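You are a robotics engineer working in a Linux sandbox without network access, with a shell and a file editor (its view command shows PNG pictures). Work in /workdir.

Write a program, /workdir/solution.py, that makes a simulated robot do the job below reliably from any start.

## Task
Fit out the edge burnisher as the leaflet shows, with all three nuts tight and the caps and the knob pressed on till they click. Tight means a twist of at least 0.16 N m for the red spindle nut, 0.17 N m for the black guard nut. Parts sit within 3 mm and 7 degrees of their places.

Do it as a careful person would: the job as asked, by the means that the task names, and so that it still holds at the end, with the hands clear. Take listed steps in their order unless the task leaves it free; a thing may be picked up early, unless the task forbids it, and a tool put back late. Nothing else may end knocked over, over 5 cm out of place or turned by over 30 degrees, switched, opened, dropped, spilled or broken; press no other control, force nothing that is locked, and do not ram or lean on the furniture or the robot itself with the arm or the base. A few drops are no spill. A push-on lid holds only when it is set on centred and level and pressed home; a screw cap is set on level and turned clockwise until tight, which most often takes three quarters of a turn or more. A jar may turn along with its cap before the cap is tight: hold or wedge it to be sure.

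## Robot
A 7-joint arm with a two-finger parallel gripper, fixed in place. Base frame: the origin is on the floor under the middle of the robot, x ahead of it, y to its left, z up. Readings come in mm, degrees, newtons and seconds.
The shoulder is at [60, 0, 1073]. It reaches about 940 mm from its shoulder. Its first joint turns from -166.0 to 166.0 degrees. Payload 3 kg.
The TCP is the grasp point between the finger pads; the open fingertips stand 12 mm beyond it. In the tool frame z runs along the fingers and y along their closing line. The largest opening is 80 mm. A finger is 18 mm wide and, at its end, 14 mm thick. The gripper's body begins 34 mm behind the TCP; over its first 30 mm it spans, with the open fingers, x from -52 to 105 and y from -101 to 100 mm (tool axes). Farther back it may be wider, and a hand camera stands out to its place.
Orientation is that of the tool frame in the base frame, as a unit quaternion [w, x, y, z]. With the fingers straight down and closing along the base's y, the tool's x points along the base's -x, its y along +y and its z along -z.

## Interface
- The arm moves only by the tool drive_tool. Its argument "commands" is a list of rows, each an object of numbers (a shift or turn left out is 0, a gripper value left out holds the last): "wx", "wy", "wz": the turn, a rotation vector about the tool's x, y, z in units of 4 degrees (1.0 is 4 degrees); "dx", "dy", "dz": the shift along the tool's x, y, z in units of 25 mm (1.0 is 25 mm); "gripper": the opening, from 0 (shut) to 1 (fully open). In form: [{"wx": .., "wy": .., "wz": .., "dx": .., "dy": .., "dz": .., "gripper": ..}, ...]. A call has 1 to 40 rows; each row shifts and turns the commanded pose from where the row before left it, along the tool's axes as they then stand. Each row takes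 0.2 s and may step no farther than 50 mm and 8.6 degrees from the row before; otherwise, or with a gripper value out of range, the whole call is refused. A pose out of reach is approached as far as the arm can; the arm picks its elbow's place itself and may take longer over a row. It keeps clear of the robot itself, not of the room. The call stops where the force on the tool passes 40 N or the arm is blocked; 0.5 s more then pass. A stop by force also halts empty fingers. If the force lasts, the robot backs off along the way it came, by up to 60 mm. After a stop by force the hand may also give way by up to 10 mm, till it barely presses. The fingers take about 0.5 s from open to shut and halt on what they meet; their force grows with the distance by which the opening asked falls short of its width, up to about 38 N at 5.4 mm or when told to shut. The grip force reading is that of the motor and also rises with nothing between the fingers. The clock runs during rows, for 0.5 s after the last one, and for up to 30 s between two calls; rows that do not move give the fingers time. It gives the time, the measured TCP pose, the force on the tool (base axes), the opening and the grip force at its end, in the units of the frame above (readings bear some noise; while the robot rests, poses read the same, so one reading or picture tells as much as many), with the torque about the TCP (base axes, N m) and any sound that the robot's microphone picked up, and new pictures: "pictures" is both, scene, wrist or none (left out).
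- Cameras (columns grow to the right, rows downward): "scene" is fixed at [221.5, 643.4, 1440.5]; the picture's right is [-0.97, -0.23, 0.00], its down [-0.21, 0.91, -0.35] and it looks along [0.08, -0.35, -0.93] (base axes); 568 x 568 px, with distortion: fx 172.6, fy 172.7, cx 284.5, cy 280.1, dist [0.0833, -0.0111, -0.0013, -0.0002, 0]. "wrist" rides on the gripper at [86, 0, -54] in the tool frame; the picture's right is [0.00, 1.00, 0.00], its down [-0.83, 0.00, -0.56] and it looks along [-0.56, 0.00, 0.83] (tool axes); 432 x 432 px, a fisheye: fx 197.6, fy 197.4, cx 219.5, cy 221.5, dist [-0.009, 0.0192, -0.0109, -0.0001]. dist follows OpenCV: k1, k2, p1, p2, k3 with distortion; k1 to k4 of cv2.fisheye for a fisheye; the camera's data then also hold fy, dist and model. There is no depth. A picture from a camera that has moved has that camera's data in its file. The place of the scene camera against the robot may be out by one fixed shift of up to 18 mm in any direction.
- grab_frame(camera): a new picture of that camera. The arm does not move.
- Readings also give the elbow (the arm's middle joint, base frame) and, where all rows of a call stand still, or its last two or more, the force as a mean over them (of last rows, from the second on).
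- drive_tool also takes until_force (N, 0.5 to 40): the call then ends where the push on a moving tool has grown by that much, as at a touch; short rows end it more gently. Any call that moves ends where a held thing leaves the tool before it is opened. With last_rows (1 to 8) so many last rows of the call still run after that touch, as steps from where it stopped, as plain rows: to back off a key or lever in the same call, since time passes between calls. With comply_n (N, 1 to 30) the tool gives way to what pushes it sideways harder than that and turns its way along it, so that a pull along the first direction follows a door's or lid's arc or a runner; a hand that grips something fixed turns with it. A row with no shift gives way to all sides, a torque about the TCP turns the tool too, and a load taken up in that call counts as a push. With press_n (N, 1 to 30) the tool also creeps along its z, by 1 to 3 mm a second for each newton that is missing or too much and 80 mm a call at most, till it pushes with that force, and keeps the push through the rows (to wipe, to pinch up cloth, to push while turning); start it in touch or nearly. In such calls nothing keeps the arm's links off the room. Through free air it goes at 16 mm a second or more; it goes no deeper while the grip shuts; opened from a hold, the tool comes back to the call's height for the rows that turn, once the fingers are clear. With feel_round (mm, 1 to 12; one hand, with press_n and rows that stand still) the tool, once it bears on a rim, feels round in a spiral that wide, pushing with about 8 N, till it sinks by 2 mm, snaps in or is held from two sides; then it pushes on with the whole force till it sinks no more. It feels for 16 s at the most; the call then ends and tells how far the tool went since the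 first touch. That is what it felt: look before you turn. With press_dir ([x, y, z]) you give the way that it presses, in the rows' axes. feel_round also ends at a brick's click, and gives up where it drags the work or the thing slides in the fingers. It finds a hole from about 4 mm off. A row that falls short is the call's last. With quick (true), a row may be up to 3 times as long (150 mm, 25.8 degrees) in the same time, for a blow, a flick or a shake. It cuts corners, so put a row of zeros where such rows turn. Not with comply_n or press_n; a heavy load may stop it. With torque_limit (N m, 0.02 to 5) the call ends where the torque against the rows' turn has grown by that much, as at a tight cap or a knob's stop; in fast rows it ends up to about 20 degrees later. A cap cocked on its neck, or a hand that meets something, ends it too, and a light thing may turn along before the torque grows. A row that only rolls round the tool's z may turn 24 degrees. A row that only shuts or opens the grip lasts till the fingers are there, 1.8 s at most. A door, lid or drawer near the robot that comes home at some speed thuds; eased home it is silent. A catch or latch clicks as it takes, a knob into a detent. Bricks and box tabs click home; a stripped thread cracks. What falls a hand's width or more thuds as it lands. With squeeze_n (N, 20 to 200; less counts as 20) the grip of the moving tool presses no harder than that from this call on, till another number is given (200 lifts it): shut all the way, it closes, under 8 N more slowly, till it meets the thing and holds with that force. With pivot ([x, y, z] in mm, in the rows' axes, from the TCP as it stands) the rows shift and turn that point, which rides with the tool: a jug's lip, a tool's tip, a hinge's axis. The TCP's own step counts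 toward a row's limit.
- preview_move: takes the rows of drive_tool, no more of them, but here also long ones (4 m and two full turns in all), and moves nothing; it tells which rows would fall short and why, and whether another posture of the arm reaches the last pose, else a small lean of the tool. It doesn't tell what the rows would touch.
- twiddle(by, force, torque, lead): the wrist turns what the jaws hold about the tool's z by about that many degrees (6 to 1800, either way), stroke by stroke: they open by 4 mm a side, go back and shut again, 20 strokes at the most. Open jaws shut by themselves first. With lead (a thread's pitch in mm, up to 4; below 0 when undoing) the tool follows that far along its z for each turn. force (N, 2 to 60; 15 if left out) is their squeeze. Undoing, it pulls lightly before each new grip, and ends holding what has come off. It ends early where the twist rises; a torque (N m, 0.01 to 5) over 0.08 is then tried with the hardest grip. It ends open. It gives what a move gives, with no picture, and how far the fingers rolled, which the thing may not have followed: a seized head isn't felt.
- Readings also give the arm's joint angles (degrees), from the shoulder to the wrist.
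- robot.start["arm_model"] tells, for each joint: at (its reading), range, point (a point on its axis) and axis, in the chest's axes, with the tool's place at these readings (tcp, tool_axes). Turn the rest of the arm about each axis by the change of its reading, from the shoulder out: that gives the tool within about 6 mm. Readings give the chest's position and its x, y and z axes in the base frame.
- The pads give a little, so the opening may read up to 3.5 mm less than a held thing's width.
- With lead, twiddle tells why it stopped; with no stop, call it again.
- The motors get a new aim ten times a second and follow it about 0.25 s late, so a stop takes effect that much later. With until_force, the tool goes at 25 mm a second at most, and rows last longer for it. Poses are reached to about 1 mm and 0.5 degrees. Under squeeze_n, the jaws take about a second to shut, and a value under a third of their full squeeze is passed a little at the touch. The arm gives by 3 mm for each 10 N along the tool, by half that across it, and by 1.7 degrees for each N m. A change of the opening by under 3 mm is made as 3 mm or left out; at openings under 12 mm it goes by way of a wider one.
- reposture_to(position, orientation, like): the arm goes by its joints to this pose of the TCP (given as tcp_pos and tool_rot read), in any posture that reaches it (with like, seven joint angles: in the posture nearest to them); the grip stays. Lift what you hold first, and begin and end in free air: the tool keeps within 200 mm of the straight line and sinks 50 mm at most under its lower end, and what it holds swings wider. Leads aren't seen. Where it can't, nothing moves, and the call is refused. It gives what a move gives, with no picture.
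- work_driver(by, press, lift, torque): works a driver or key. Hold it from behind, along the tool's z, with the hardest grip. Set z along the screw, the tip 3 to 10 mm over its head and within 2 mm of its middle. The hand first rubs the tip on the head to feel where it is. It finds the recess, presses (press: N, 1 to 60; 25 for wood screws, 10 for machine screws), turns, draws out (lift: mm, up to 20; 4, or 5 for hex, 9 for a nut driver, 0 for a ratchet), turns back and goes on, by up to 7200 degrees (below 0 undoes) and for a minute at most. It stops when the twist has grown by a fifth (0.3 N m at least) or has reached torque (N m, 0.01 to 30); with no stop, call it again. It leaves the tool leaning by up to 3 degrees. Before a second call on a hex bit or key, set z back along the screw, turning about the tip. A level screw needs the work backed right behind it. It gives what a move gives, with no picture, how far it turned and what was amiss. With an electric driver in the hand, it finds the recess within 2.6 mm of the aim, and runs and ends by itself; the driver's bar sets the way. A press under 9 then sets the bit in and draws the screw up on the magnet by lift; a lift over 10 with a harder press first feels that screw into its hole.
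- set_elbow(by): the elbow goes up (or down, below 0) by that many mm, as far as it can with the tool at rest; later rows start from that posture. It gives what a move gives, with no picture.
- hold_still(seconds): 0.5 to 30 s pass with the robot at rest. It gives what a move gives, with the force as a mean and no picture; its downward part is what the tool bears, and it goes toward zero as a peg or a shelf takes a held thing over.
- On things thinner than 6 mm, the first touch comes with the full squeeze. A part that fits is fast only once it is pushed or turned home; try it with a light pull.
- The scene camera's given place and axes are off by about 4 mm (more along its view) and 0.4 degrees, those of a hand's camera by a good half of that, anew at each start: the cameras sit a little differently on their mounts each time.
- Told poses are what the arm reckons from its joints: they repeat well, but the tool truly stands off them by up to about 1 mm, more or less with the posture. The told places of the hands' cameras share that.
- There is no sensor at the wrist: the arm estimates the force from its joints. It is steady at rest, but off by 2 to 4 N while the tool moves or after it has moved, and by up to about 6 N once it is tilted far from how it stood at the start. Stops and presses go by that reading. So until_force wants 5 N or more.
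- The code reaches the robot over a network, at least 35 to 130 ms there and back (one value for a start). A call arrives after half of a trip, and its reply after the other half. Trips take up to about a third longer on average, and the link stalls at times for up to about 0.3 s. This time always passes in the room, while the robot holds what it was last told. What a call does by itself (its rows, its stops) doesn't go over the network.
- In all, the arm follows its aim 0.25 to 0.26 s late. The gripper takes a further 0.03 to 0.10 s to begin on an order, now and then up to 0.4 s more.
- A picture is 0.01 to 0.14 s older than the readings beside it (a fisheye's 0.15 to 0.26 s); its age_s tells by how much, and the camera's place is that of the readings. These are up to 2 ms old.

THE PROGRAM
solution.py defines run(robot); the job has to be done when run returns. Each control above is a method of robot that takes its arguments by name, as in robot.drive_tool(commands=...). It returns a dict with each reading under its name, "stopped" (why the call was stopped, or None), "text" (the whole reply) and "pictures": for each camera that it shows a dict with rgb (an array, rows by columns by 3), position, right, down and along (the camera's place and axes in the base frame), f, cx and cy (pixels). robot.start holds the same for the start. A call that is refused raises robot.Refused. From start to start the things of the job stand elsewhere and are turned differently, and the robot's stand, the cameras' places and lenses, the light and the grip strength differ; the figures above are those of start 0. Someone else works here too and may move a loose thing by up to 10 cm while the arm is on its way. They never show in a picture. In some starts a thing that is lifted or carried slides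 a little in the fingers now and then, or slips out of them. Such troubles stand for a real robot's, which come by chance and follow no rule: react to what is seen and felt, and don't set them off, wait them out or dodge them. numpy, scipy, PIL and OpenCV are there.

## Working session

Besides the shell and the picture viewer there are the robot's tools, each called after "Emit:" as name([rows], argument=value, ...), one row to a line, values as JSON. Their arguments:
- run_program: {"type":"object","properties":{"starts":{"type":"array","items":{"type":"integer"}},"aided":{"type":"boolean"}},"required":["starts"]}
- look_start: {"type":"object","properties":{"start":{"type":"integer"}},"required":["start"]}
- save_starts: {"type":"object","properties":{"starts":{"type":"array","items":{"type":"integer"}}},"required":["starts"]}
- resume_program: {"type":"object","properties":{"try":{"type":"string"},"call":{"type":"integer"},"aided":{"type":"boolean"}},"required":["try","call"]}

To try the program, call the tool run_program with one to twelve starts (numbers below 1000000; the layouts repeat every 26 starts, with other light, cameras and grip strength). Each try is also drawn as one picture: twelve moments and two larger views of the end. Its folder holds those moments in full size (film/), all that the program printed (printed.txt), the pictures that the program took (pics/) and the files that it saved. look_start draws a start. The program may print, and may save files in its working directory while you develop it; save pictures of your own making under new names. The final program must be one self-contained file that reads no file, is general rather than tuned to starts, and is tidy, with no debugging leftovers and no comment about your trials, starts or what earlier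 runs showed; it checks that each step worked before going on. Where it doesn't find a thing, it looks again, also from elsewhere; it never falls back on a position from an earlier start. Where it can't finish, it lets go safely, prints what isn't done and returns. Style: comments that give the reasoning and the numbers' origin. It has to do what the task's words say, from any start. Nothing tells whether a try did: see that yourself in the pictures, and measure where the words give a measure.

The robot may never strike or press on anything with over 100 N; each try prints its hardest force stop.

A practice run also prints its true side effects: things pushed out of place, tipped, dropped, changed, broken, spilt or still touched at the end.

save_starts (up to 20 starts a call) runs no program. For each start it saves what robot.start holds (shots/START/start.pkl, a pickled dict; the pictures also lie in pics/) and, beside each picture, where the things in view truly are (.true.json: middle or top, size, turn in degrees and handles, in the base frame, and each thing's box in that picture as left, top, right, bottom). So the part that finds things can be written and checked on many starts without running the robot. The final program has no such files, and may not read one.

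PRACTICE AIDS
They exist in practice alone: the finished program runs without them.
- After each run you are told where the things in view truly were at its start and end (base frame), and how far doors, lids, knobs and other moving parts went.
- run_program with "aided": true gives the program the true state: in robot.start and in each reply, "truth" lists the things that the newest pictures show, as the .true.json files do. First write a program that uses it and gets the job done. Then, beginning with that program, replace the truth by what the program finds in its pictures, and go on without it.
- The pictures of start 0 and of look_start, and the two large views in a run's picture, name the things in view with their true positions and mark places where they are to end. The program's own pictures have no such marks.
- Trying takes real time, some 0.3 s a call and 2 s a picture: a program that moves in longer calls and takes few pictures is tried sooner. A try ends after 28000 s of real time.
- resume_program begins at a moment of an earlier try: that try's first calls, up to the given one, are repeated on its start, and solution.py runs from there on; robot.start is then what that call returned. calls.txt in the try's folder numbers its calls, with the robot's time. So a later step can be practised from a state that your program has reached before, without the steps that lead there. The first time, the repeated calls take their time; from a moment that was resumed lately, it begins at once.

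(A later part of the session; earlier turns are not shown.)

View /tmp/a.png

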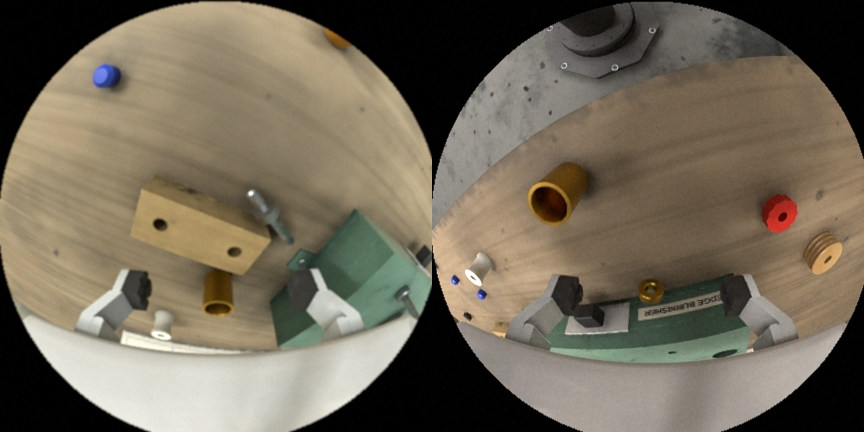

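```bash
cd /workdir; wc -l src/*.py; cat src/a_geo.py src/b_arm.py
```

```text
   82 src/a_geo.py
  186 src/b_arm.py
  191 src/c_view.py
  239 src/d_parts.py
  122 src/e_find.py
  109 src/f_bench.py
  693 src/g_job.py
   48 src/t_dev.py
 1670 total
import copy
import math
from collections import Counter, namedtuple
from contextlib import suppress
from functools import cached_property

import cv2
import numpy as np
from scipy import ndimage
from scipy.spatial.transform import Rotation

UP = np.array([0.0, 0.0, 1.0])
TABLE = 740.0           # height of the bench top
DECK = 800.0            # height of the burnisher's top face


class Trouble(Exception):
    """A step did not go as planned; the caller may look again and retry."""


class OutOfReach(Trouble):
    """The arm fell short of a pose, or was blocked."""


class Misjudged(Trouble):
    """From close up, a part turned out to stand another way round."""


# ---------------------------------------------------------------- geometry

def rotz(deg):
    c, s = math.cos(math.radians(deg)), math.sin(math.radians(deg))
    return np.array([[c, -s, 0], [s, c, 0], [0, 0, 1]])


def roty(deg):
    c, s = math.cos(math.radians(deg)), math.sin(math.radians(deg))
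    return np.array([[c, 0, s], [0, 1, 0], [-s, 0, c]])


def heading(deg):
    return rotz(deg)[:, 0]


def bearing(v):
    return math.degrees(math.atan2(v[1], v[0]))


def wrap(deg, middle=0.0):
    return (deg - middle + 180) % 360 - 180 + middle


def unit(v):
    return v / (np.linalg.norm(v, axis=-1, keepdims=True) + 1e-9)


def dot(a, b):
    return (a * b).sum(-1)


def flat(v):
    return math.hypot(v[0], v[1])


def at_height(p, z):
    return np.array([p[0], p[1], z], float)


def hand_axes(yaw, lean=0.0):
    """Fingers down and closing level, the camera looking toward `yaw`.
    A positive lean lifts the camera and points the fingers to its side."""
    return rotz(yaw) @ np.diag([-1.0, 1.0, -1.0]) @ roty(lean)


def yaw_and_lean(axes):
    yaw = bearing(axes[:, 1]) - 90
    return yaw, math.degrees(math.atan2(-axes[:, 2] @ heading(yaw), -axes[2, 2]))


def fingertip(lean):
    """How far the lowest corner of a finger hangs under the TCP."""
    return 12 * math.cos(math.radians(lean)) + 9.5 * abs(math.sin(math.radians(lean)))


# ---------------------------------------------------------------- the arm

class Arm:
    """Drives the tool to poses. Rows are relative to the commanded pose, so that is tracked here."""

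    def __init__(self, robot):
        self.robot = robot
        self.reply = robot.start
        self.shoulder = np.array(robot.start["chest position"]) + robot.start["arm_model"]["point"][0]
        self.opening = self.width
        self.sounds = []
        self.adopt()
        self.front = bearing(self.p - self.shoulder)

    def measured(self):
        w, x, y, z = self.reply["tool_rot"]
        return np.array(self.reply["tcp_pos"], float), Rotation.from_quat([x, y, z, w]).as_matrix()

    def adopt(self):
        self.p, self.axes = self.measured()

    @property
    def width(self):
        return self.reply["gripper_width"]

    def note(self, reply):
        self.reply = reply
        self.sounds += [line for line in reply["text"].split("\n") if line.startswith("heard")]
        return reply

    def posture(self, p, axes):
        """For tool poses reached with the elbow up: wrist centre, forearm direction, joint angles, and
        the room left to the arm's limits (about mm or degrees, negative when out of reach).
        The link lengths and the elbow's offsets (as angles) are those of arm_model."""
        upper, fore = 326.6, 392.8
        # The wrist centre lies on a circle round the tool's axis; the last joint's angle says where.
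        roll = np.radians(np.arange(-224.0, 135, 4))
        x, y, z = (axes[..., None, :, i] for i in range(3))
        link = y * np.sin(roll)[:, None] - x * np.cos(roll)[:, None]
        wrist = p[..., None, :] - 207 * z - 88 * link - self.shoulder
        span = np.linalg.norm(wrist, axis=-1)
        out = unit(wrist)
        dip = np.arccos(np.clip((span ** 2 + fore ** 2 - upper ** 2) / (2 * span * fore), -1, 1)) + 0.212
        forearm = out * np.cos(dip)[..., None] - unit(UP - out * out[..., 2:]) * np.sin(dip)[..., None]
        slope, side, hinge = np.arccos(out[..., 2]), unit(np.cross(UP, out)), np.cross(link, z)
        lift = slope - np.arccos(np.clip((span ** 2 + upper ** 2 - fore ** 2) / (2 * span * upper), -1, 1)) - 0.255
        q = np.degrees(np.stack([np.arctan2(out[..., 1], out[..., 0]), lift, 0 * lift, slope + dip - lift,
                                 np.arctan2(dot(np.cross(side, hinge), forearm), dot(side, hinge)),
                                 np.arctan2(dot(forearm, link), dot(forearm, z)), roll + 0 * lift], -1))
        # With the forearm nearly in line with the tool, the wrist flips unless it is level.
        room = np.min([717 - span, 171 - q[..., 3], q[..., 5] + 23, 170 - q[..., 5], 158 - abs(q[..., 6] + 45),
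                       np.maximum(q[..., 5] - 8, 40 - abs(q[..., 4]))], 0)
        # The wrist's hinge has to stand square to the forearm; of the two ways, take the unflipped one.
        best = np.argmax(0.1 * dot(hinge, side) - abs(dot(hinge, forearm)), -1)[..., None, None]
        wrist, forearm, q, room = (np.take_along_axis(a, best, -2)[..., 0, :] for a in (wrist, forearm, q, room[..., None]))
        return wrist + self.shoulder, forearm, q, room[..., 0]

    def reposture(self, p, axes):
        """Goes by the joints to the elbow-up posture of a pose."""
        x, y, z, w = map(float, Rotation.from_matrix(axes).as_quat())
        try:
            self.note(self.robot.reposture_to(position=p.tolist(), orientation=[w, x, y, z], like=self.posture(p, axes)[2].tolist()))
            self.p, self.axes = p, axes
        except self.robot.Refused:
            self.note(self.robot.set_elbow(by=200))

    def straighten(self):
        """Rows let the upper arm twist away bit by bit until poses fall out of reach; this undoes it.
        The tool dips on the way, by under a millimetre for each degree, so it rises first."""
        twist = abs(self.reply["joint angles"][2])
        if twist > 20:
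            self.go(self.p + 0.7 * twist * UP)
            self.reposture(self.p, self.axes)

    def untangle(self):
        """After falling short: up and in as far as it can, and then by the joints to an easy posture."""
        turn, radius = self.polar(self.p, self.axes)[:2]
        with suppress(OutOfReach):
            self.go(at_height(self.p + (np.clip(radius, 450, 600) - radius) * heading(turn), max(self.p[2] + 100, 1050)))
        self.reposture(*self.from_polar(turn + np.clip(self.front - turn, -20, 20), 520, 1080, 45, 0))

    def rows(self, poses, step=45.0, turn=8.0):
        """Rows through the poses in straight legs, each with the pose that it leads to."""
        p, axes, out = self.p, self.axes, []
        for goal, goal_axes in poses:
            spin = Rotation.from_matrix(axes.T @ goal_axes).as_rotvec(degrees=True)
            n = max(1, math.ceil(np.linalg.norm(goal - p) / step), math.ceil(np.linalg.norm(spin) / turn))
            shift = (goal - p) / n
            for _ in range(n):
                numbers = [*(axes.T @ shift / 25), *(spin / n / 4)]
                p, axes = p + shift, axes @ Rotation.from_rotvec(spin / n, degrees=True).as_matrix()
                out.append((dict(zip(("dx", "dy", "dz", "wx", "wy", "wz"), map(float, numbers))), p, axes))
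        return out

    def follow(self, poses, step=45.0, opening=None, rest=False, turn=8.0, **options):
        """Moves through free air; anything that ends the move early is trouble."""
        rows = self.rows(poses + poses[-1:] * rest, step, turn)
        if opening is not None and opening != self.opening:
            rows[0][0]["gripper"] = opening / 80
            self.opening = opening
        for i in range(0, len(rows), 40):
            reply = self.note(self.robot.drive_tool(commands=[r[0] for r in rows[i:i + 40]], **options))
            if reply["stopped"] or "out of reach" in reply["text"]:
                self.adopt()
                why = (reply["stopped"] or "a pose is out of reach").split(";")[0]
                raise OutOfReach(why) if "reach" in why or "blocked" in why else Trouble(why)
            self.p, self.axes = rows[i:i + 40][-1][1:]
        if rest:    # The tool rests within a millimetre of its aim, so the reading slowly cures any error in the tracking.
            p, axes = self.measured()
            self.p = self.p + 0.3 * (p - self.p)
            self.axes = self.axes @ Rotation.from_rotvec(0.3 * Rotation.from_matrix(self.axes.T @ axes).as_rotvec()).as_matrix()

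    def go(self, p, axes=None, **options):
        self.follow([(np.array(p, float), self.axes if axes is None else axes)], **options)

    def settle(self, p, axes, point):
        """Brings a point of the tool to within a quarter of a millimetre of where the pose puts it.
        The joints stick by up to a millimetre, so each correction comes with a small hop."""
        self.go(p, axes, step=15, rest=True)
        for _ in range(6):
            at, now = self.measured()
            miss, twist = p + axes @ point - at - now @ point, Rotation.from_matrix(axes @ now.T).as_rotvec()
            if flat(miss) < 0.25 and np.linalg.norm(twist) < math.radians(0.35):
                break
            turn = Rotation.from_rotvec(0.7 * twist).as_matrix()
            goal = self.p + 0.8 * at_height(miss, 0) + self.axes @ point - turn @ self.axes @ point
            self.follow([(self.p + 2 * UP, self.axes), (goal, turn @ self.axes)], rest=True)

    def touch(self, shift, force=7.0, step=2.0):
        """Moves slowly by `shift` unless it meets something; tells whether it did."""
        start, way, rows = self.p, unit(shift), self.rows([(self.p + shift, self.axes)], step)
        for i in range(0, len(rows), 40):
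            reply = self.note(self.robot.drive_tool(commands=[r[0] for r in rows[i:i + 40]], until_force=force))
            if reply["stopped"]:
                self.p = start + way * ((self.measured()[0] - start) @ way)
                return True
        self.p = start + shift
        return False

    def press(self, force, seconds=2.0, **options):
        """Pushes straight down."""
        self.note(self.robot.drive_tool(commands=[{}] * round(seconds / 0.2), press_n=force,
                                        press_dir=(-self.axes[2]).tolist(), **options))
        self.adopt()

    def wind(self, p, axes, torque):
        """Turns slowly toward a pose; tells whether the twist against it grew by `torque`."""
        rows = self.rows([(p, axes)], turn=2)
        reply = self.note(self.robot.drive_tool(commands=[r[0] for r in rows], torque_limit=torque))
        self.p, self.axes = self.measured() if reply["stopped"] else (p, axes)
        return "torque" in (reply["stopped"] or "")

    def jaws(self, opening):
        self.opening = opening
        self.note(self.robot.drive_tool(commands=[{"gripper": opening / 80}, {}, {}]))

    def pinch(self, width, squeeze):
        """Shuts on something about `width` wide, in the smallest steps that the fingers make, so as not to strike it."""
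        steps = [{"gripper": max(width + more, 0) / 80} for more in (6, 3, 0, -3) if 12 < width + more < self.opening]
        self.opening = 0
        self.note(self.robot.drive_tool(commands=steps + [{"gripper": 0}, {}, {}], squeeze_n=squeeze))

    def polar(self, p, axes):
        """Bearing and distance from the shoulder, height, yaw against that bearing (unwrapped
        as the last joint has it) and lean."""
        yaw, lean = yaw_and_lean(axes)
        turn, roll = bearing(p - self.shoulder), self.posture(p, axes)[2][6]
        return np.array([turn, flat(p - self.shoulder), p[2], wrap(yaw - turn, -roll), lean])

    def from_polar(self, turn, radius, z, yaw, lean):
        return at_height(self.shoulder + radius * heading(turn), z), hand_axes(turn + yaw, lean)

    def arc(self, stops):
        """Poses between polar stops: these keep off the robot's own column and the wrist's end stop."""
        poses = []
        for a, b in zip(stops, stops[1:]):
            d = b - a
            length = math.hypot(math.radians(d[0]) * max(a[1], b[1]), d[1], d[2])
            n = max(1, math.ceil(length / 44), math.ceil(math.hypot(d[0] + d[3], d[4]) / 7.9))
            poses += [self.from_polar(*(a + d * (i + 1) / n)) for i in range(n)]
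        return poses

    def picture(self):
        return View(self.robot.grab_frame(camera="wrist")["pictures"]["wrist"], self.width)
```

```bash
cd /workdir; cat src/d_parts.py
```

```text
# ---------------------------------------------------------------- the things
# A shape is a few upright solids, each x, y, half length, half width, radius, bottom, top.
# The sizes were measured in close-up pictures from several sides.

def tier(radius, low, high, x=0.0, y=0.0):
    return [x, y, 0, 0, radius, low, high]


def box(x0, x1, y0, y1, low, high):
    return [(x0 + x1) / 2, (y0 + y1) / 2, (x1 - x0) / 2, (y1 - y0) / 2, 0, low, high]


def gaps(points, solids):
    """How far points lie beside, below and above each solid."""
    x, y, a, b, radius, low, high = solids.T
    dx, dy, z = abs(points[..., :1] - x) - a, abs(points[..., 1:2] - y) - b, points[..., 2:]
    return np.hypot(np.maximum(dx, 0), np.maximum(dy, 0)) + np.minimum(np.maximum(dx, dy), 0) - radius, low - z, z - high


# A way to hold a part: where the TCP goes in its frame, how high the fingertips stay above its foot,
# the directions that the camera may look in, and the width between the pads.
Grip = namedtuple("Grip", "x y tips yaws width")


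def off_centre(grips):
    """The same grips with the part near the edge of the pads, for a part that lies against a wall."""
    return [grip._replace(x=grip.x + shift * heading(yaw)[0], y=grip.y + shift * heading(yaw)[1], yaws=[yaw])
            for grip in grips for yaw in grip.yaws if yaw % 30 == 0 for shift in (7, -7)]


class Kind:
    """What the parts of one kind share. `colour` is on the scale of View.colours."""

    def __init__(self, name, solids, holes=(), colour=None, grips=(), squeeze=200):
        self.name, self.solids, self.holes = name, np.array(solids, float), holes
        self.colour, self.grips, self.squeeze = colour, grips, squeeze
        self.height = self.solids[:, 6].max()
        self.radius = max(math.hypot(abs(x) + a, abs(y) + b) + r for x, y, a, b, r, _, _ in solids)
        self.round = not self.solids[:, :4].any()
        self.upright = self

    def hides(self, points, eye):
        """Which points the shape hides from `eye`."""
        rays = points[:, None] + unit(eye - points)[:, None] * np.arange(1, 2 * max(self.radius, self.height), 1.5)[:, None]
        return (np.max(gaps(rays, self.solids), 0) < -0.1).any((1, 2))

    def outline(self, eye):
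        shape = [circle(*hole, 24 if hole[3] > 6 else 12) for hole in self.holes]
        for x, y, a, b, radius, low, high in self.solids:
            if radius:
                n = 24 if radius > 6 else 12
                shape += [circle(x, y, low, radius, n), circle(x, y, high, radius, n),
                          flanks(eye, x, y, low, high, radius, math.ceil((high - low) / 5))]
                continue
            corners = [np.array([x + i * a, y + j * b, 0]) for i, j in ((1, 1), (-1, 1), (-1, -1), (1, -1))]
            for c, d in zip(corners, corners[1:] + corners[:1]):
                shape += [line(c + z * UP, d + z * UP, math.ceil(flat(d - c) / 7)) for z in (low, high)]
                shape += [line(c + low * UP, c + high * UP, math.ceil((high - low) / 7))]
        shape = np.vstack(shape)
        joints = (np.max(gaps(shape[:, :3], self.solids), 0) < 0.1).sum(1) > 1
        return shape[~self.hides(shape[:, :3], eye) & ~joints]

    @cached_property
    def core(self):
        """Points well inside the shape, whose picture shows its colour from any side."""
        points = np.random.default_rng(0).uniform([-self.radius] * 2 + [0], [self.radius] * 2 + [self.height], (4000, 3))
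        return points[np.max(gaps(points, self.solids), 0).min(1) < -1][:80]


class Fallen(Kind):
    """A part, turned by `yaw` and then tipped over by `tilt`. Its frame is level, with the part's top toward y."""

    def __init__(self, part, tilt, yaw=0, hold=None):
        self.axes = Rotation.from_euler("zx", [yaw, -tilt], degrees=True).as_matrix()
        corners = np.array([[[x + i * (a + r), y + j * (b + r), z] for i in (-1, 1) for j in (-1, 1) for z in (low, high)]
                            for x, y, a, b, r, low, high in part.solids]) @ self.axes.T
        middle = self.axes[:, 2] * part.core[:, 2].mean()
        self.foot = -at_height(middle, corners[..., 2].min())
        self.middle = middle + self.foot
        solids = [box(*np.c_[c.min(0), c.max(0)].ravel()) for c in corners + self.foot]
        # The hand rights it by a `turn`, or first lays it on its side if it stands on its head. The turn may
        # fall short by a third of the angle at which the part would topple.
        self.turn = tilt - 90 * (tilt > 135)
        self.spare = math.degrees(math.atan2(part.solids[0, 4], part.height / 2)) / 3 if part.round else 5
        # It is held about where it is held when upright, and after the turn it reaches a `depth` under the TCP.
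        grip = part.grips[0]
        hold = self.axes @ (hold or (0, 0, min(grip.tips + 12, part.height - 3)))
        self.depth = Rotation.from_euler("x", self.turn, degrees=True).apply(hold - corners.reshape(-1, 3))[:, 2].max()
        across, ends = hold + self.foot, self.axes[:, 2] * part.height / 2 + self.foot
        tips = max(1.5, across[2] - 14)
        grips = [Grip(0, across[1], tips, (90, 270), grip.width)]
        if tilt == 180:
            grips = [grip._replace(tips=max(1.5, part.height - 14))]
        elif part.round:        # grips by its ends, or across any tier, only serve to get it out of a tight spot
            grips.append(Grip(0, ends[1], tips, (0, 180), part.height))
            grips += [Grip(0, self.axes[1, 2] * (low + high) / 2 + self.foot[1], tips, (90, 270), 2 * radius)
                      for *_, radius, low, high in part.solids if radius == part.radius or high - low > 18]
        super().__init__(part.name, solids, (), part.colour, grips, part.squeeze)
        self.upright, self.round, self.core = part, tilt == 180, part.core @ self.axes.T + self.foot

    def outline(self, eye):
        shape = self.upright.outline((eye - self.foot) @ self.axes)
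        return np.c_[shape[:, :3] @ self.axes.T + self.foot, shape[:, 3:] @ self.axes.T]


def turned_part(name, tiers, bores, tips, colour, **more):
    """Tiers are radius, bottom and top; bores are the radii of the holes in its foot and in its top."""
    width = 2 * max(radius for radius, _, high in tiers if high > tips)
    holes = [(0, 0, z, radius) for z, radius in zip((0, tiers[-1][2]), bores) if radius]
    return Kind(name, [tier(*t) for t in tiers], holes, colour, [Grip(0, 0, tips, range(0, 360, 10), width)], **more)


# Tall parts are held high, so that the fingers stay above whatever they go into.
COLLAR = turned_part("drive collar", [(17.8, 0, 9.6)], (5, 5), 1.5, (-0.12, 0.18, 0.25))
FELT = turned_part("felt wheel", [(27.9, 0, 15.8)], (4.9, 4.9), 2, (-0.09, 0.12, 0.6))
SPACER = turned_part("spacer", [(11.6, 0, 9.6)], (5, 5), 1.5, (0.12, -0.57, 0.0))
DARK = turned_part("dark wheel", [(26.5, 0, 22)], (5.1, 5.1), 2, (0.22, 0.0, -0.5))
PALE = turned_part("pale wheel", [(22.8, 0, 21.7)], (4.9, 4.9), 2, (0.11, -0.2, 0.2))
FLANGE = turned_part("top flange", [(15.9, 0, 8.8)], (5.4, 5.4), 1.5, (-0.1, 0.18, -0.55))
RED_NUT = turned_part("spindle nut", [(8, 0, 4.5), (14.5, 4.5, 15.2)], (4, 3.7), 3, (0.97, 0.07, -0.6))
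NUT = turned_part("guard nut", [(7, 0, 5), (11.9, 5, 15)], (3, 2.6), 3, (-0.1, 0.18, -0.55))
AXLE = turned_part("guide axle", [(3, 0, 19), (9, 19, 27), (3.5, 27, 66)], (), 38, (-0.09, 0.14, -0.05))
SPOOL = turned_part("guide spool", [(12.8, 0, 31.8)], (3.7, 3.7), 14, (-0.09, 0.11, 0.4))
CAP = turned_part("axle cap", [(7.8, 0, 9.5), (5.2, 9.5, 13.2)], (3.5, 0), 2.5, (-0.3, 0.86, -0.45))
KNOB = turned_part("speed knob", [(13, 0, 17.2)], (3.2, 0), 3.5, (-0.13, 0.2, 0.05))
SOCKET = turned_part("wax socket", [(13.8, 0, 36)], (0, 11), 22, (0.22, -0.76, -0.45))
WAX = turned_part("wax stick", [(10.2, 0, 51.6)], (), 34.5, (0.26, -0.82, 0.0), squeeze=20)

# These two are fitted in their first grip; the others only serve to bring them within better reach.
PAN = Kind("dust pan", [box(-32, 32, -23.3, 48.8, 0, 3), box(-35.2, -32, -26.5, 52, 0, 30), box(32, 35.2, -26.5, 52, 0, 30),
                        box(-32, 32, 48.8, 52, 0, 30), box(-32, 32, -26.5, -23.3, 0, 30),
                        box(-40, 40, -29.5, -26.5, 0, 34), box(-11.6, 11.6, -50.7, -29.5, 9, 27)],
           colour=(-0.11, 0.17, 0.15),
           grips=[Grip(0, -44, 12, (90, 270), 23.3), Grip(0, -37, 12, (0, 180), 27.5), Grip(0, 50.4, 14, (0, 180), 3.2),
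                  Grip(33.6, 12, 14, (90, 270), 3.2), Grip(-33.6, 12, 14, (90, 270), 3.2)])
GUARD = Kind("guard", [box(-85, 85, -15, 15, 0, 3.3), box(-27, 27, -2.5, 1.5, 3, 92),
                       box(-27, -24, -15, -2.5, 3, 92), box(24, 27, -15, -2.5, 3, 92)],
             [(-68, 0, 3.3, 3.4), (68, 0, 3.3, 3.4)], (0.11, -1.3, 0.05),
             [Grip(0, -6, 68, (90, 270), 54)] + [Grip(x, -0.5, 80, (0, 180), 4) for x in (0, 9, -9)])
BLOCK = Kind("block", [box(-45, 45, -20, 20, 0, 26)], [(-27, 0, 26, 4.4), (27, 0, 26, 4.4)], (0.04, -0.14, 0.25))

# How a dropped part can come to rest: on its side, or on its head if that looks any different.
# Stepped parts also lie aslant on two of their edges, at the angle that these give.
FALLS = {kind: [Fallen(kind, 90)] for kind in (COLLAR, FELT, SPACER, DARK, PALE, FLANGE, SPOOL, WAX)}
FALLS |= {kind: [Fallen(kind, 90), Fallen(kind, 180)] for kind in (CAP, KNOB, SOCKET)}
FALLS |= {kind: [Fallen(kind, tilt) for tilt in (slant, 90, 180)] for kind, slant in ((RED_NUT, 35), (NUT, 45))}
FALLS |= {AXLE: [Fallen(AXLE, 98)], GUARD: [Fallen(GUARD, 98), Fallen(GUARD, 90, 180)],
          PAN: [Fallen(PAN, tilt, hold=(0, -48.5, 18)) for tilt in (90, 177)]}

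# The leaflet leans back by 30 degrees from its foot, here as a flight of steps.
LEVELS = [0, 3, 6, 10, *range(20, 300, 20)]
LEAFLET = Kind("leaflet", [box(-215, 215, 0.577 * below, 200, 0, z) for below, z in zip(LEVELS, LEVELS[1:])])

# In the burnisher's frame the origin is the middle of its top; x runs to the right and y to the back.
SPINDLE, RECESS, SHAFT, GUARD_SEAT = (0, 2.5), (-124, -1), (124, -1), (0, 52.4)
STUDS, AXLE_HOLES = [(68, 52.4), (-68, 52.4)], [(75, -45), (-75, -45)]


class Housing(Kind):
    def outline(self, eye):
        """Only the crisp edges: the rim of the top, its three holes and the spindle."""
        return np.vstack([line([-147, y, 0], [147, y, 0], 40) for y in (71, -71)]
                         + [line([x, -68, 0], [x, 68, 0], 20) for x in (150, -150)]
                         + [circle(*hole, 0, 3.3, 12) for hole in AXLE_HOLES]
                         + [circle(*RECESS, 0, 14), flanks(eye, *SPINDLE, 8, 84, 4.9, 12)])


BURNISHER = Housing("burnisher", [box(-150, 150, -71, 71, -60, 0), box(-172, 172, -14, 14, -60, -50),     # with lugs
                                  box(75, 97, 71, 112, -60, -25),                                         # the lead
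                                  tier(5, 0, 108, *SPINDLE), tier(3, 0, 11, *SHAFT)]
                    + [tier(3, 0, 18, *stud) for stud in STUDS])


class Thing:
    """Something of a kind at a pose: x, y, z of its foot, yaw, and two tilts."""

    def __init__(self, kind, p, yaw=0.0):
        self.kind, self.pose = kind, np.array([*p, yaw, 0, 0], float)

    @property
    def p(self):
        return self.pose[:3]

    @property
    def yaw(self):
        return self.pose[3]

    def world(self, points):
        return np.asarray(points, float) @ turned(self.pose).T + self.p

    def local(self, points):
        return (points - self.p) @ turned(self.pose)

    def overlaps(self, other):
        return np.max(gaps(self.local(other.world(other.kind.core)), self.kind.solids), 0).min() < 0

    def refit(self, views, span, leeway=(1, 1, 0, 1, 0, 0)):
        """Slides it by up to `span` onto its edges in the views; returns the share of them that was found."""
        pixel = np.linalg.norm(views[0].p - self.p) / views[0].f[0]
        for reach, step in ((span, 1.5 * pixel), (pixel, pixel / 2)) if span else ():
            shifts = step * np.arange(-round(reach / step), round(reach / step) + 1)
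            yaws = [0] if self.kind.round else np.degrees(shifts / self.kind.radius)
            poses = self.pose + np.stack(np.meshgrid(shifts, shifts, 0, yaws, 0, 0), -1).reshape(-1, 6)
            self.pose = poses[np.argmax(contrast(views, self.kind.outline, self.pose, poses))]
        self.pose, share = fit(views, self.kind.outline, self.pose, np.multiply(leeway, [1, 1, 1, not self.kind.round, 1, 1]))
        return share

    def in_sight(self, views):
        """How many points of its outline the views show."""
        return sum(v.clear(v.project(self.world(self.kind.outline(self.local(v.p))[:, :3]))).sum() for v in views)

    def best_reading(self, views, span):
        """Tries all the ways that the part may stand or lie here. Returns the best, and its share of edges."""
        part = self.kind.upright
        guesses = [Thing(kind, self.p, self.yaw + turn) for kind in (part, *FALLS[part])
                   for turn in range(0, 360, 360 if kind.round else 30 if part.round else 90)]
        scores = shares = np.array([guess.refit(views, span) for guess in guesses])
        if not part.round:
            # An open side shows the edges of a closed one and more, so their number counts. In doubt it is upright.
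            scores = (shares - 0.55 * shares.max()) * [g.in_sight(views) * (1.2 if g.kind is part else 1) for g in guesses]
        log('reading', len(views), [(round(s, 2), round(n), (part, *FALLS[part]).index(g.kind), round(g.yaw - self.yaw)) for s, n, g in sorted(zip(shares, scores, guesses), key=lambda x: -x[1])[:3]].__repr__().replace('np.float64', '').replace('np.int64', ''))
        return guesses[np.argmax(scores)], shares[np.argmax(scores)]

    def stray(self, view, shifts):
        """The shift that fits a picture best, if that is half as good again as staying put; else zero."""
        shifts = np.vstack([np.zeros(3), shifts])
        scores = contrast([view], self.kind.outline, self.pose, self.pose + np.pad(shifts, ((0, 0), (0, 3))))
        return shifts[np.argmax(scores)] * (scores.max() > 1.5 * scores[0])

    def colour(self, views):
        return np.median([np.median(v.sample(v.colours, v.project(self.world(self.kind.core))), 0) for v in views], 0)

    def off_colour(self, views):
        """How far its colour is from its kind's; up to 1 is usual. Strong tints vary more, as does brightness."""
        usual = np.array(self.kind.colour)
        spread = 0.07 + 0.22 * math.hypot(*usual[:2])
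        return np.linalg.norm((self.colour(views) - usual) / [spread, spread, 0.5])
```

```bash
cd /workdir; cat src/f_bench.py
```

```text
# ---------------------------------------------------------------- what is where, and where the hand fits

def skin(x0, x1, y0, y1, z0, z1, step):
    """Points on the faces of a box."""
    ticks = [np.linspace(a, b, math.ceil((b - a) / step) + 1) for a, b in ((x0, x1), (y0, y1), (z0, z1))]
    points = np.stack(np.meshgrid(*ticks), -1).reshape(-1, 3)
    return points[((points == [x0, y0, z0]) | (points == [x1, y1, z1])).any(1)]


# The hand in the tool's frame, measured in the scene camera's pictures.
PALM = np.vstack([skin(-20, 20, -102, 102, -75, -34, 8), skin(-45, 45, -102, 102, -165, -75, 15),
                  skin(-53, -20, -17, 17, -75, -45, 8),                                           # the plug
                  skin(20, 70, -10, 10, -90, -69, 10), skin(70, 109, -14, 14, -90, -49, 9)])      # the camera
FINGER = np.vstack([skin(-9.5, 9.5, 0, 14.5, -7, 12, 5), skin(-9.5, 9.5, 0, 26, -34, -7, 7)])
# The forearm and wrist as balls of one radius: across along the wrist's hinge, and back from its centre.
BALL, FOREARM = 56.0, np.array([[across, back] for across in (-74, -37, 0, 37, 74) for back in (0, 60, 120, 180)])

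Pose = namedtuple("Pose", "score p axes")          # of the tool; a score under zero rules it out


class Bench:
    """What is known to stand where."""

    def __init__(self, arm):
        self.arm, self.fixed, self.loose, self.spots = arm, [], [], None
        self.refuted = []       # guesses that a close look did not bear out

    @property
    def things(self):
        return self.fixed + self.loose

    def views_of(self, thing, views):
        """The four nearest views that have a free sight of it."""
        middle = thing.world([0, 0, thing.kind.height / 2])
        views = sorted((v for v in views if v.clear(v.project(middle))), key=lambda v: np.linalg.norm(v.p - middle))
        return [v for v in views[:8] if not any(t.kind.hides(t.local(middle[None]), t.local(v.p))[0]
                                                for t in self.fixed if t.kind.height > 50)][:4]

    def identify(self, survey, wanted):
        """Fits each guess to the views and keeps the best ones that do not overlap, as many of each kind as wanted.
        Things that are still where they were come first. Returns the others, which may have fallen."""
        def rated(guesses, tolerance=2.5):
            for guess in guesses:
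                views = self.views_of(guess, survey.views)
                if views and guess.off_colour(views) < tolerance:
                    share = guess.refit(views, 4 if guess.kind.round else 8)
                    yield share - 0.15 * max(0, guess.off_colour(views) - 0.8), guess

        def keep(found, least=0.2):
            def rank(score, thing):
                return 0.2 * sum(t.kind is thing.kind and flat(t.p - thing.p) < 8 for t in self.refuted) - score

            for score, thing in sorted(found, key=lambda f: rank(*f)):
                if score > least and left[thing.kind.upright] and not any(other.overlaps(thing) for other in self.loose):
                    left[thing.kind.upright] -= 1
                    self.loose.append(thing)

        known, left, self.loose = self.loose, Counter([*wanted, BLOCK]), []
        keep(rated(known or survey.guesses(set(left))), 0.3)
        count, kinds = len(self.loose), set(+left)
        keep([*rated(survey.guesses(kinds)), *rated(survey.dropped_guesses(kinds if known else (), self.things)),
              *rated(survey.close_guesses([kind for kind in kinds if kind.round], self.things), 1.2)])
        return self.loose[count:]

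    def refute(self, thing):
        self.loose.remove(thing)
        self.refuted.append(thing)

    def clearance(self, p, axes, opening, things, load=None):
        """For tool poses: how far the hand, the wrist and a load (points in the tool's frame) stay from
        the things. Heights are known better than places, so they count double."""
        finger = FINGER + [0, opening / 2, 0]
        hand = np.vstack([PALM, finger, finger * [1, -1, 1]] + ([] if load is None else [load]))
        wrist, forearm, _, _ = self.arm.posture(p, axes)
        hinge = unit(np.cross(p - wrist, axes[..., 2]))
        points = np.concatenate([p[:, None] + np.vstack([hand, -185 * UP, -245 * UP]) @ axes.transpose(0, 2, 1),
                                 wrist[:, None] + FOREARM @ np.stack([hinge, -forearm], 1)], 1)
        radii = np.where(np.arange(points.shape[1]) < len(hand), 0, BALL)
        least = np.where((points[..., 2] - radii).min(1) < TABLE + 1, -1.0, 50.0)
        for thing in things:
            i, j = np.nonzero(points[..., 2] - radii < thing.p[2] + thing.kind.height + 25)
            near = np.hypot(*(points[i, j, :2] - thing.p[:2]).T) < thing.kind.radius + radii[j] + 50
            if near.any():
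                i, j = i[near], j[near]
                beside, _, above = gaps(thing.local(points[i, j]), thing.kind.solids)
                gap = np.where(radii[j, None], np.hypot(beside.clip(0), above.clip(0)) - BALL, np.maximum(beside, 2 * above))
                np.minimum.at(least, i, gap.min(1))
        return least

    def poses(self, way, grip, lean, things):
        """For each direction of a grip, the tool's pose at the last of the part's poses `way`, rated by
        the worst of them: 3 mm of clearance are needed and 14 are plenty, and likewise some spare reach."""
        scores = []
        for part in way:
            p = np.tile(part.world([grip.x, grip.y, grip.tips + fingertip(lean)]), (len(grip.yaws), 1))
            axes = np.array([hand_axes(part.yaw + yaw, lean) for yaw in grip.yaws])
            room = np.min([self.arm.posture(q, axes)[3] for q in (p, p * [1, 1, 0] + 960 * UP)], 0)
            clear, ok = np.zeros(len(p)), room > 2
            if ok.any():
                clear[ok] = self.clearance(p[ok], axes[ok], opening_for(grip), things)
                clear[ok] *= self.clearance(p[ok], axes[ok], opening_for(grip), [part]) > 2
            scores.append(np.where(clear > 2.9, np.minimum(clear, 14) + 0.15 * np.minimum(room, 30), -1))
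        return [Pose(*pose) for pose in zip(np.min(scores, 0), p, axes)]


def opening_for(grip):
    return min(80.0, grip.width + 12)
```

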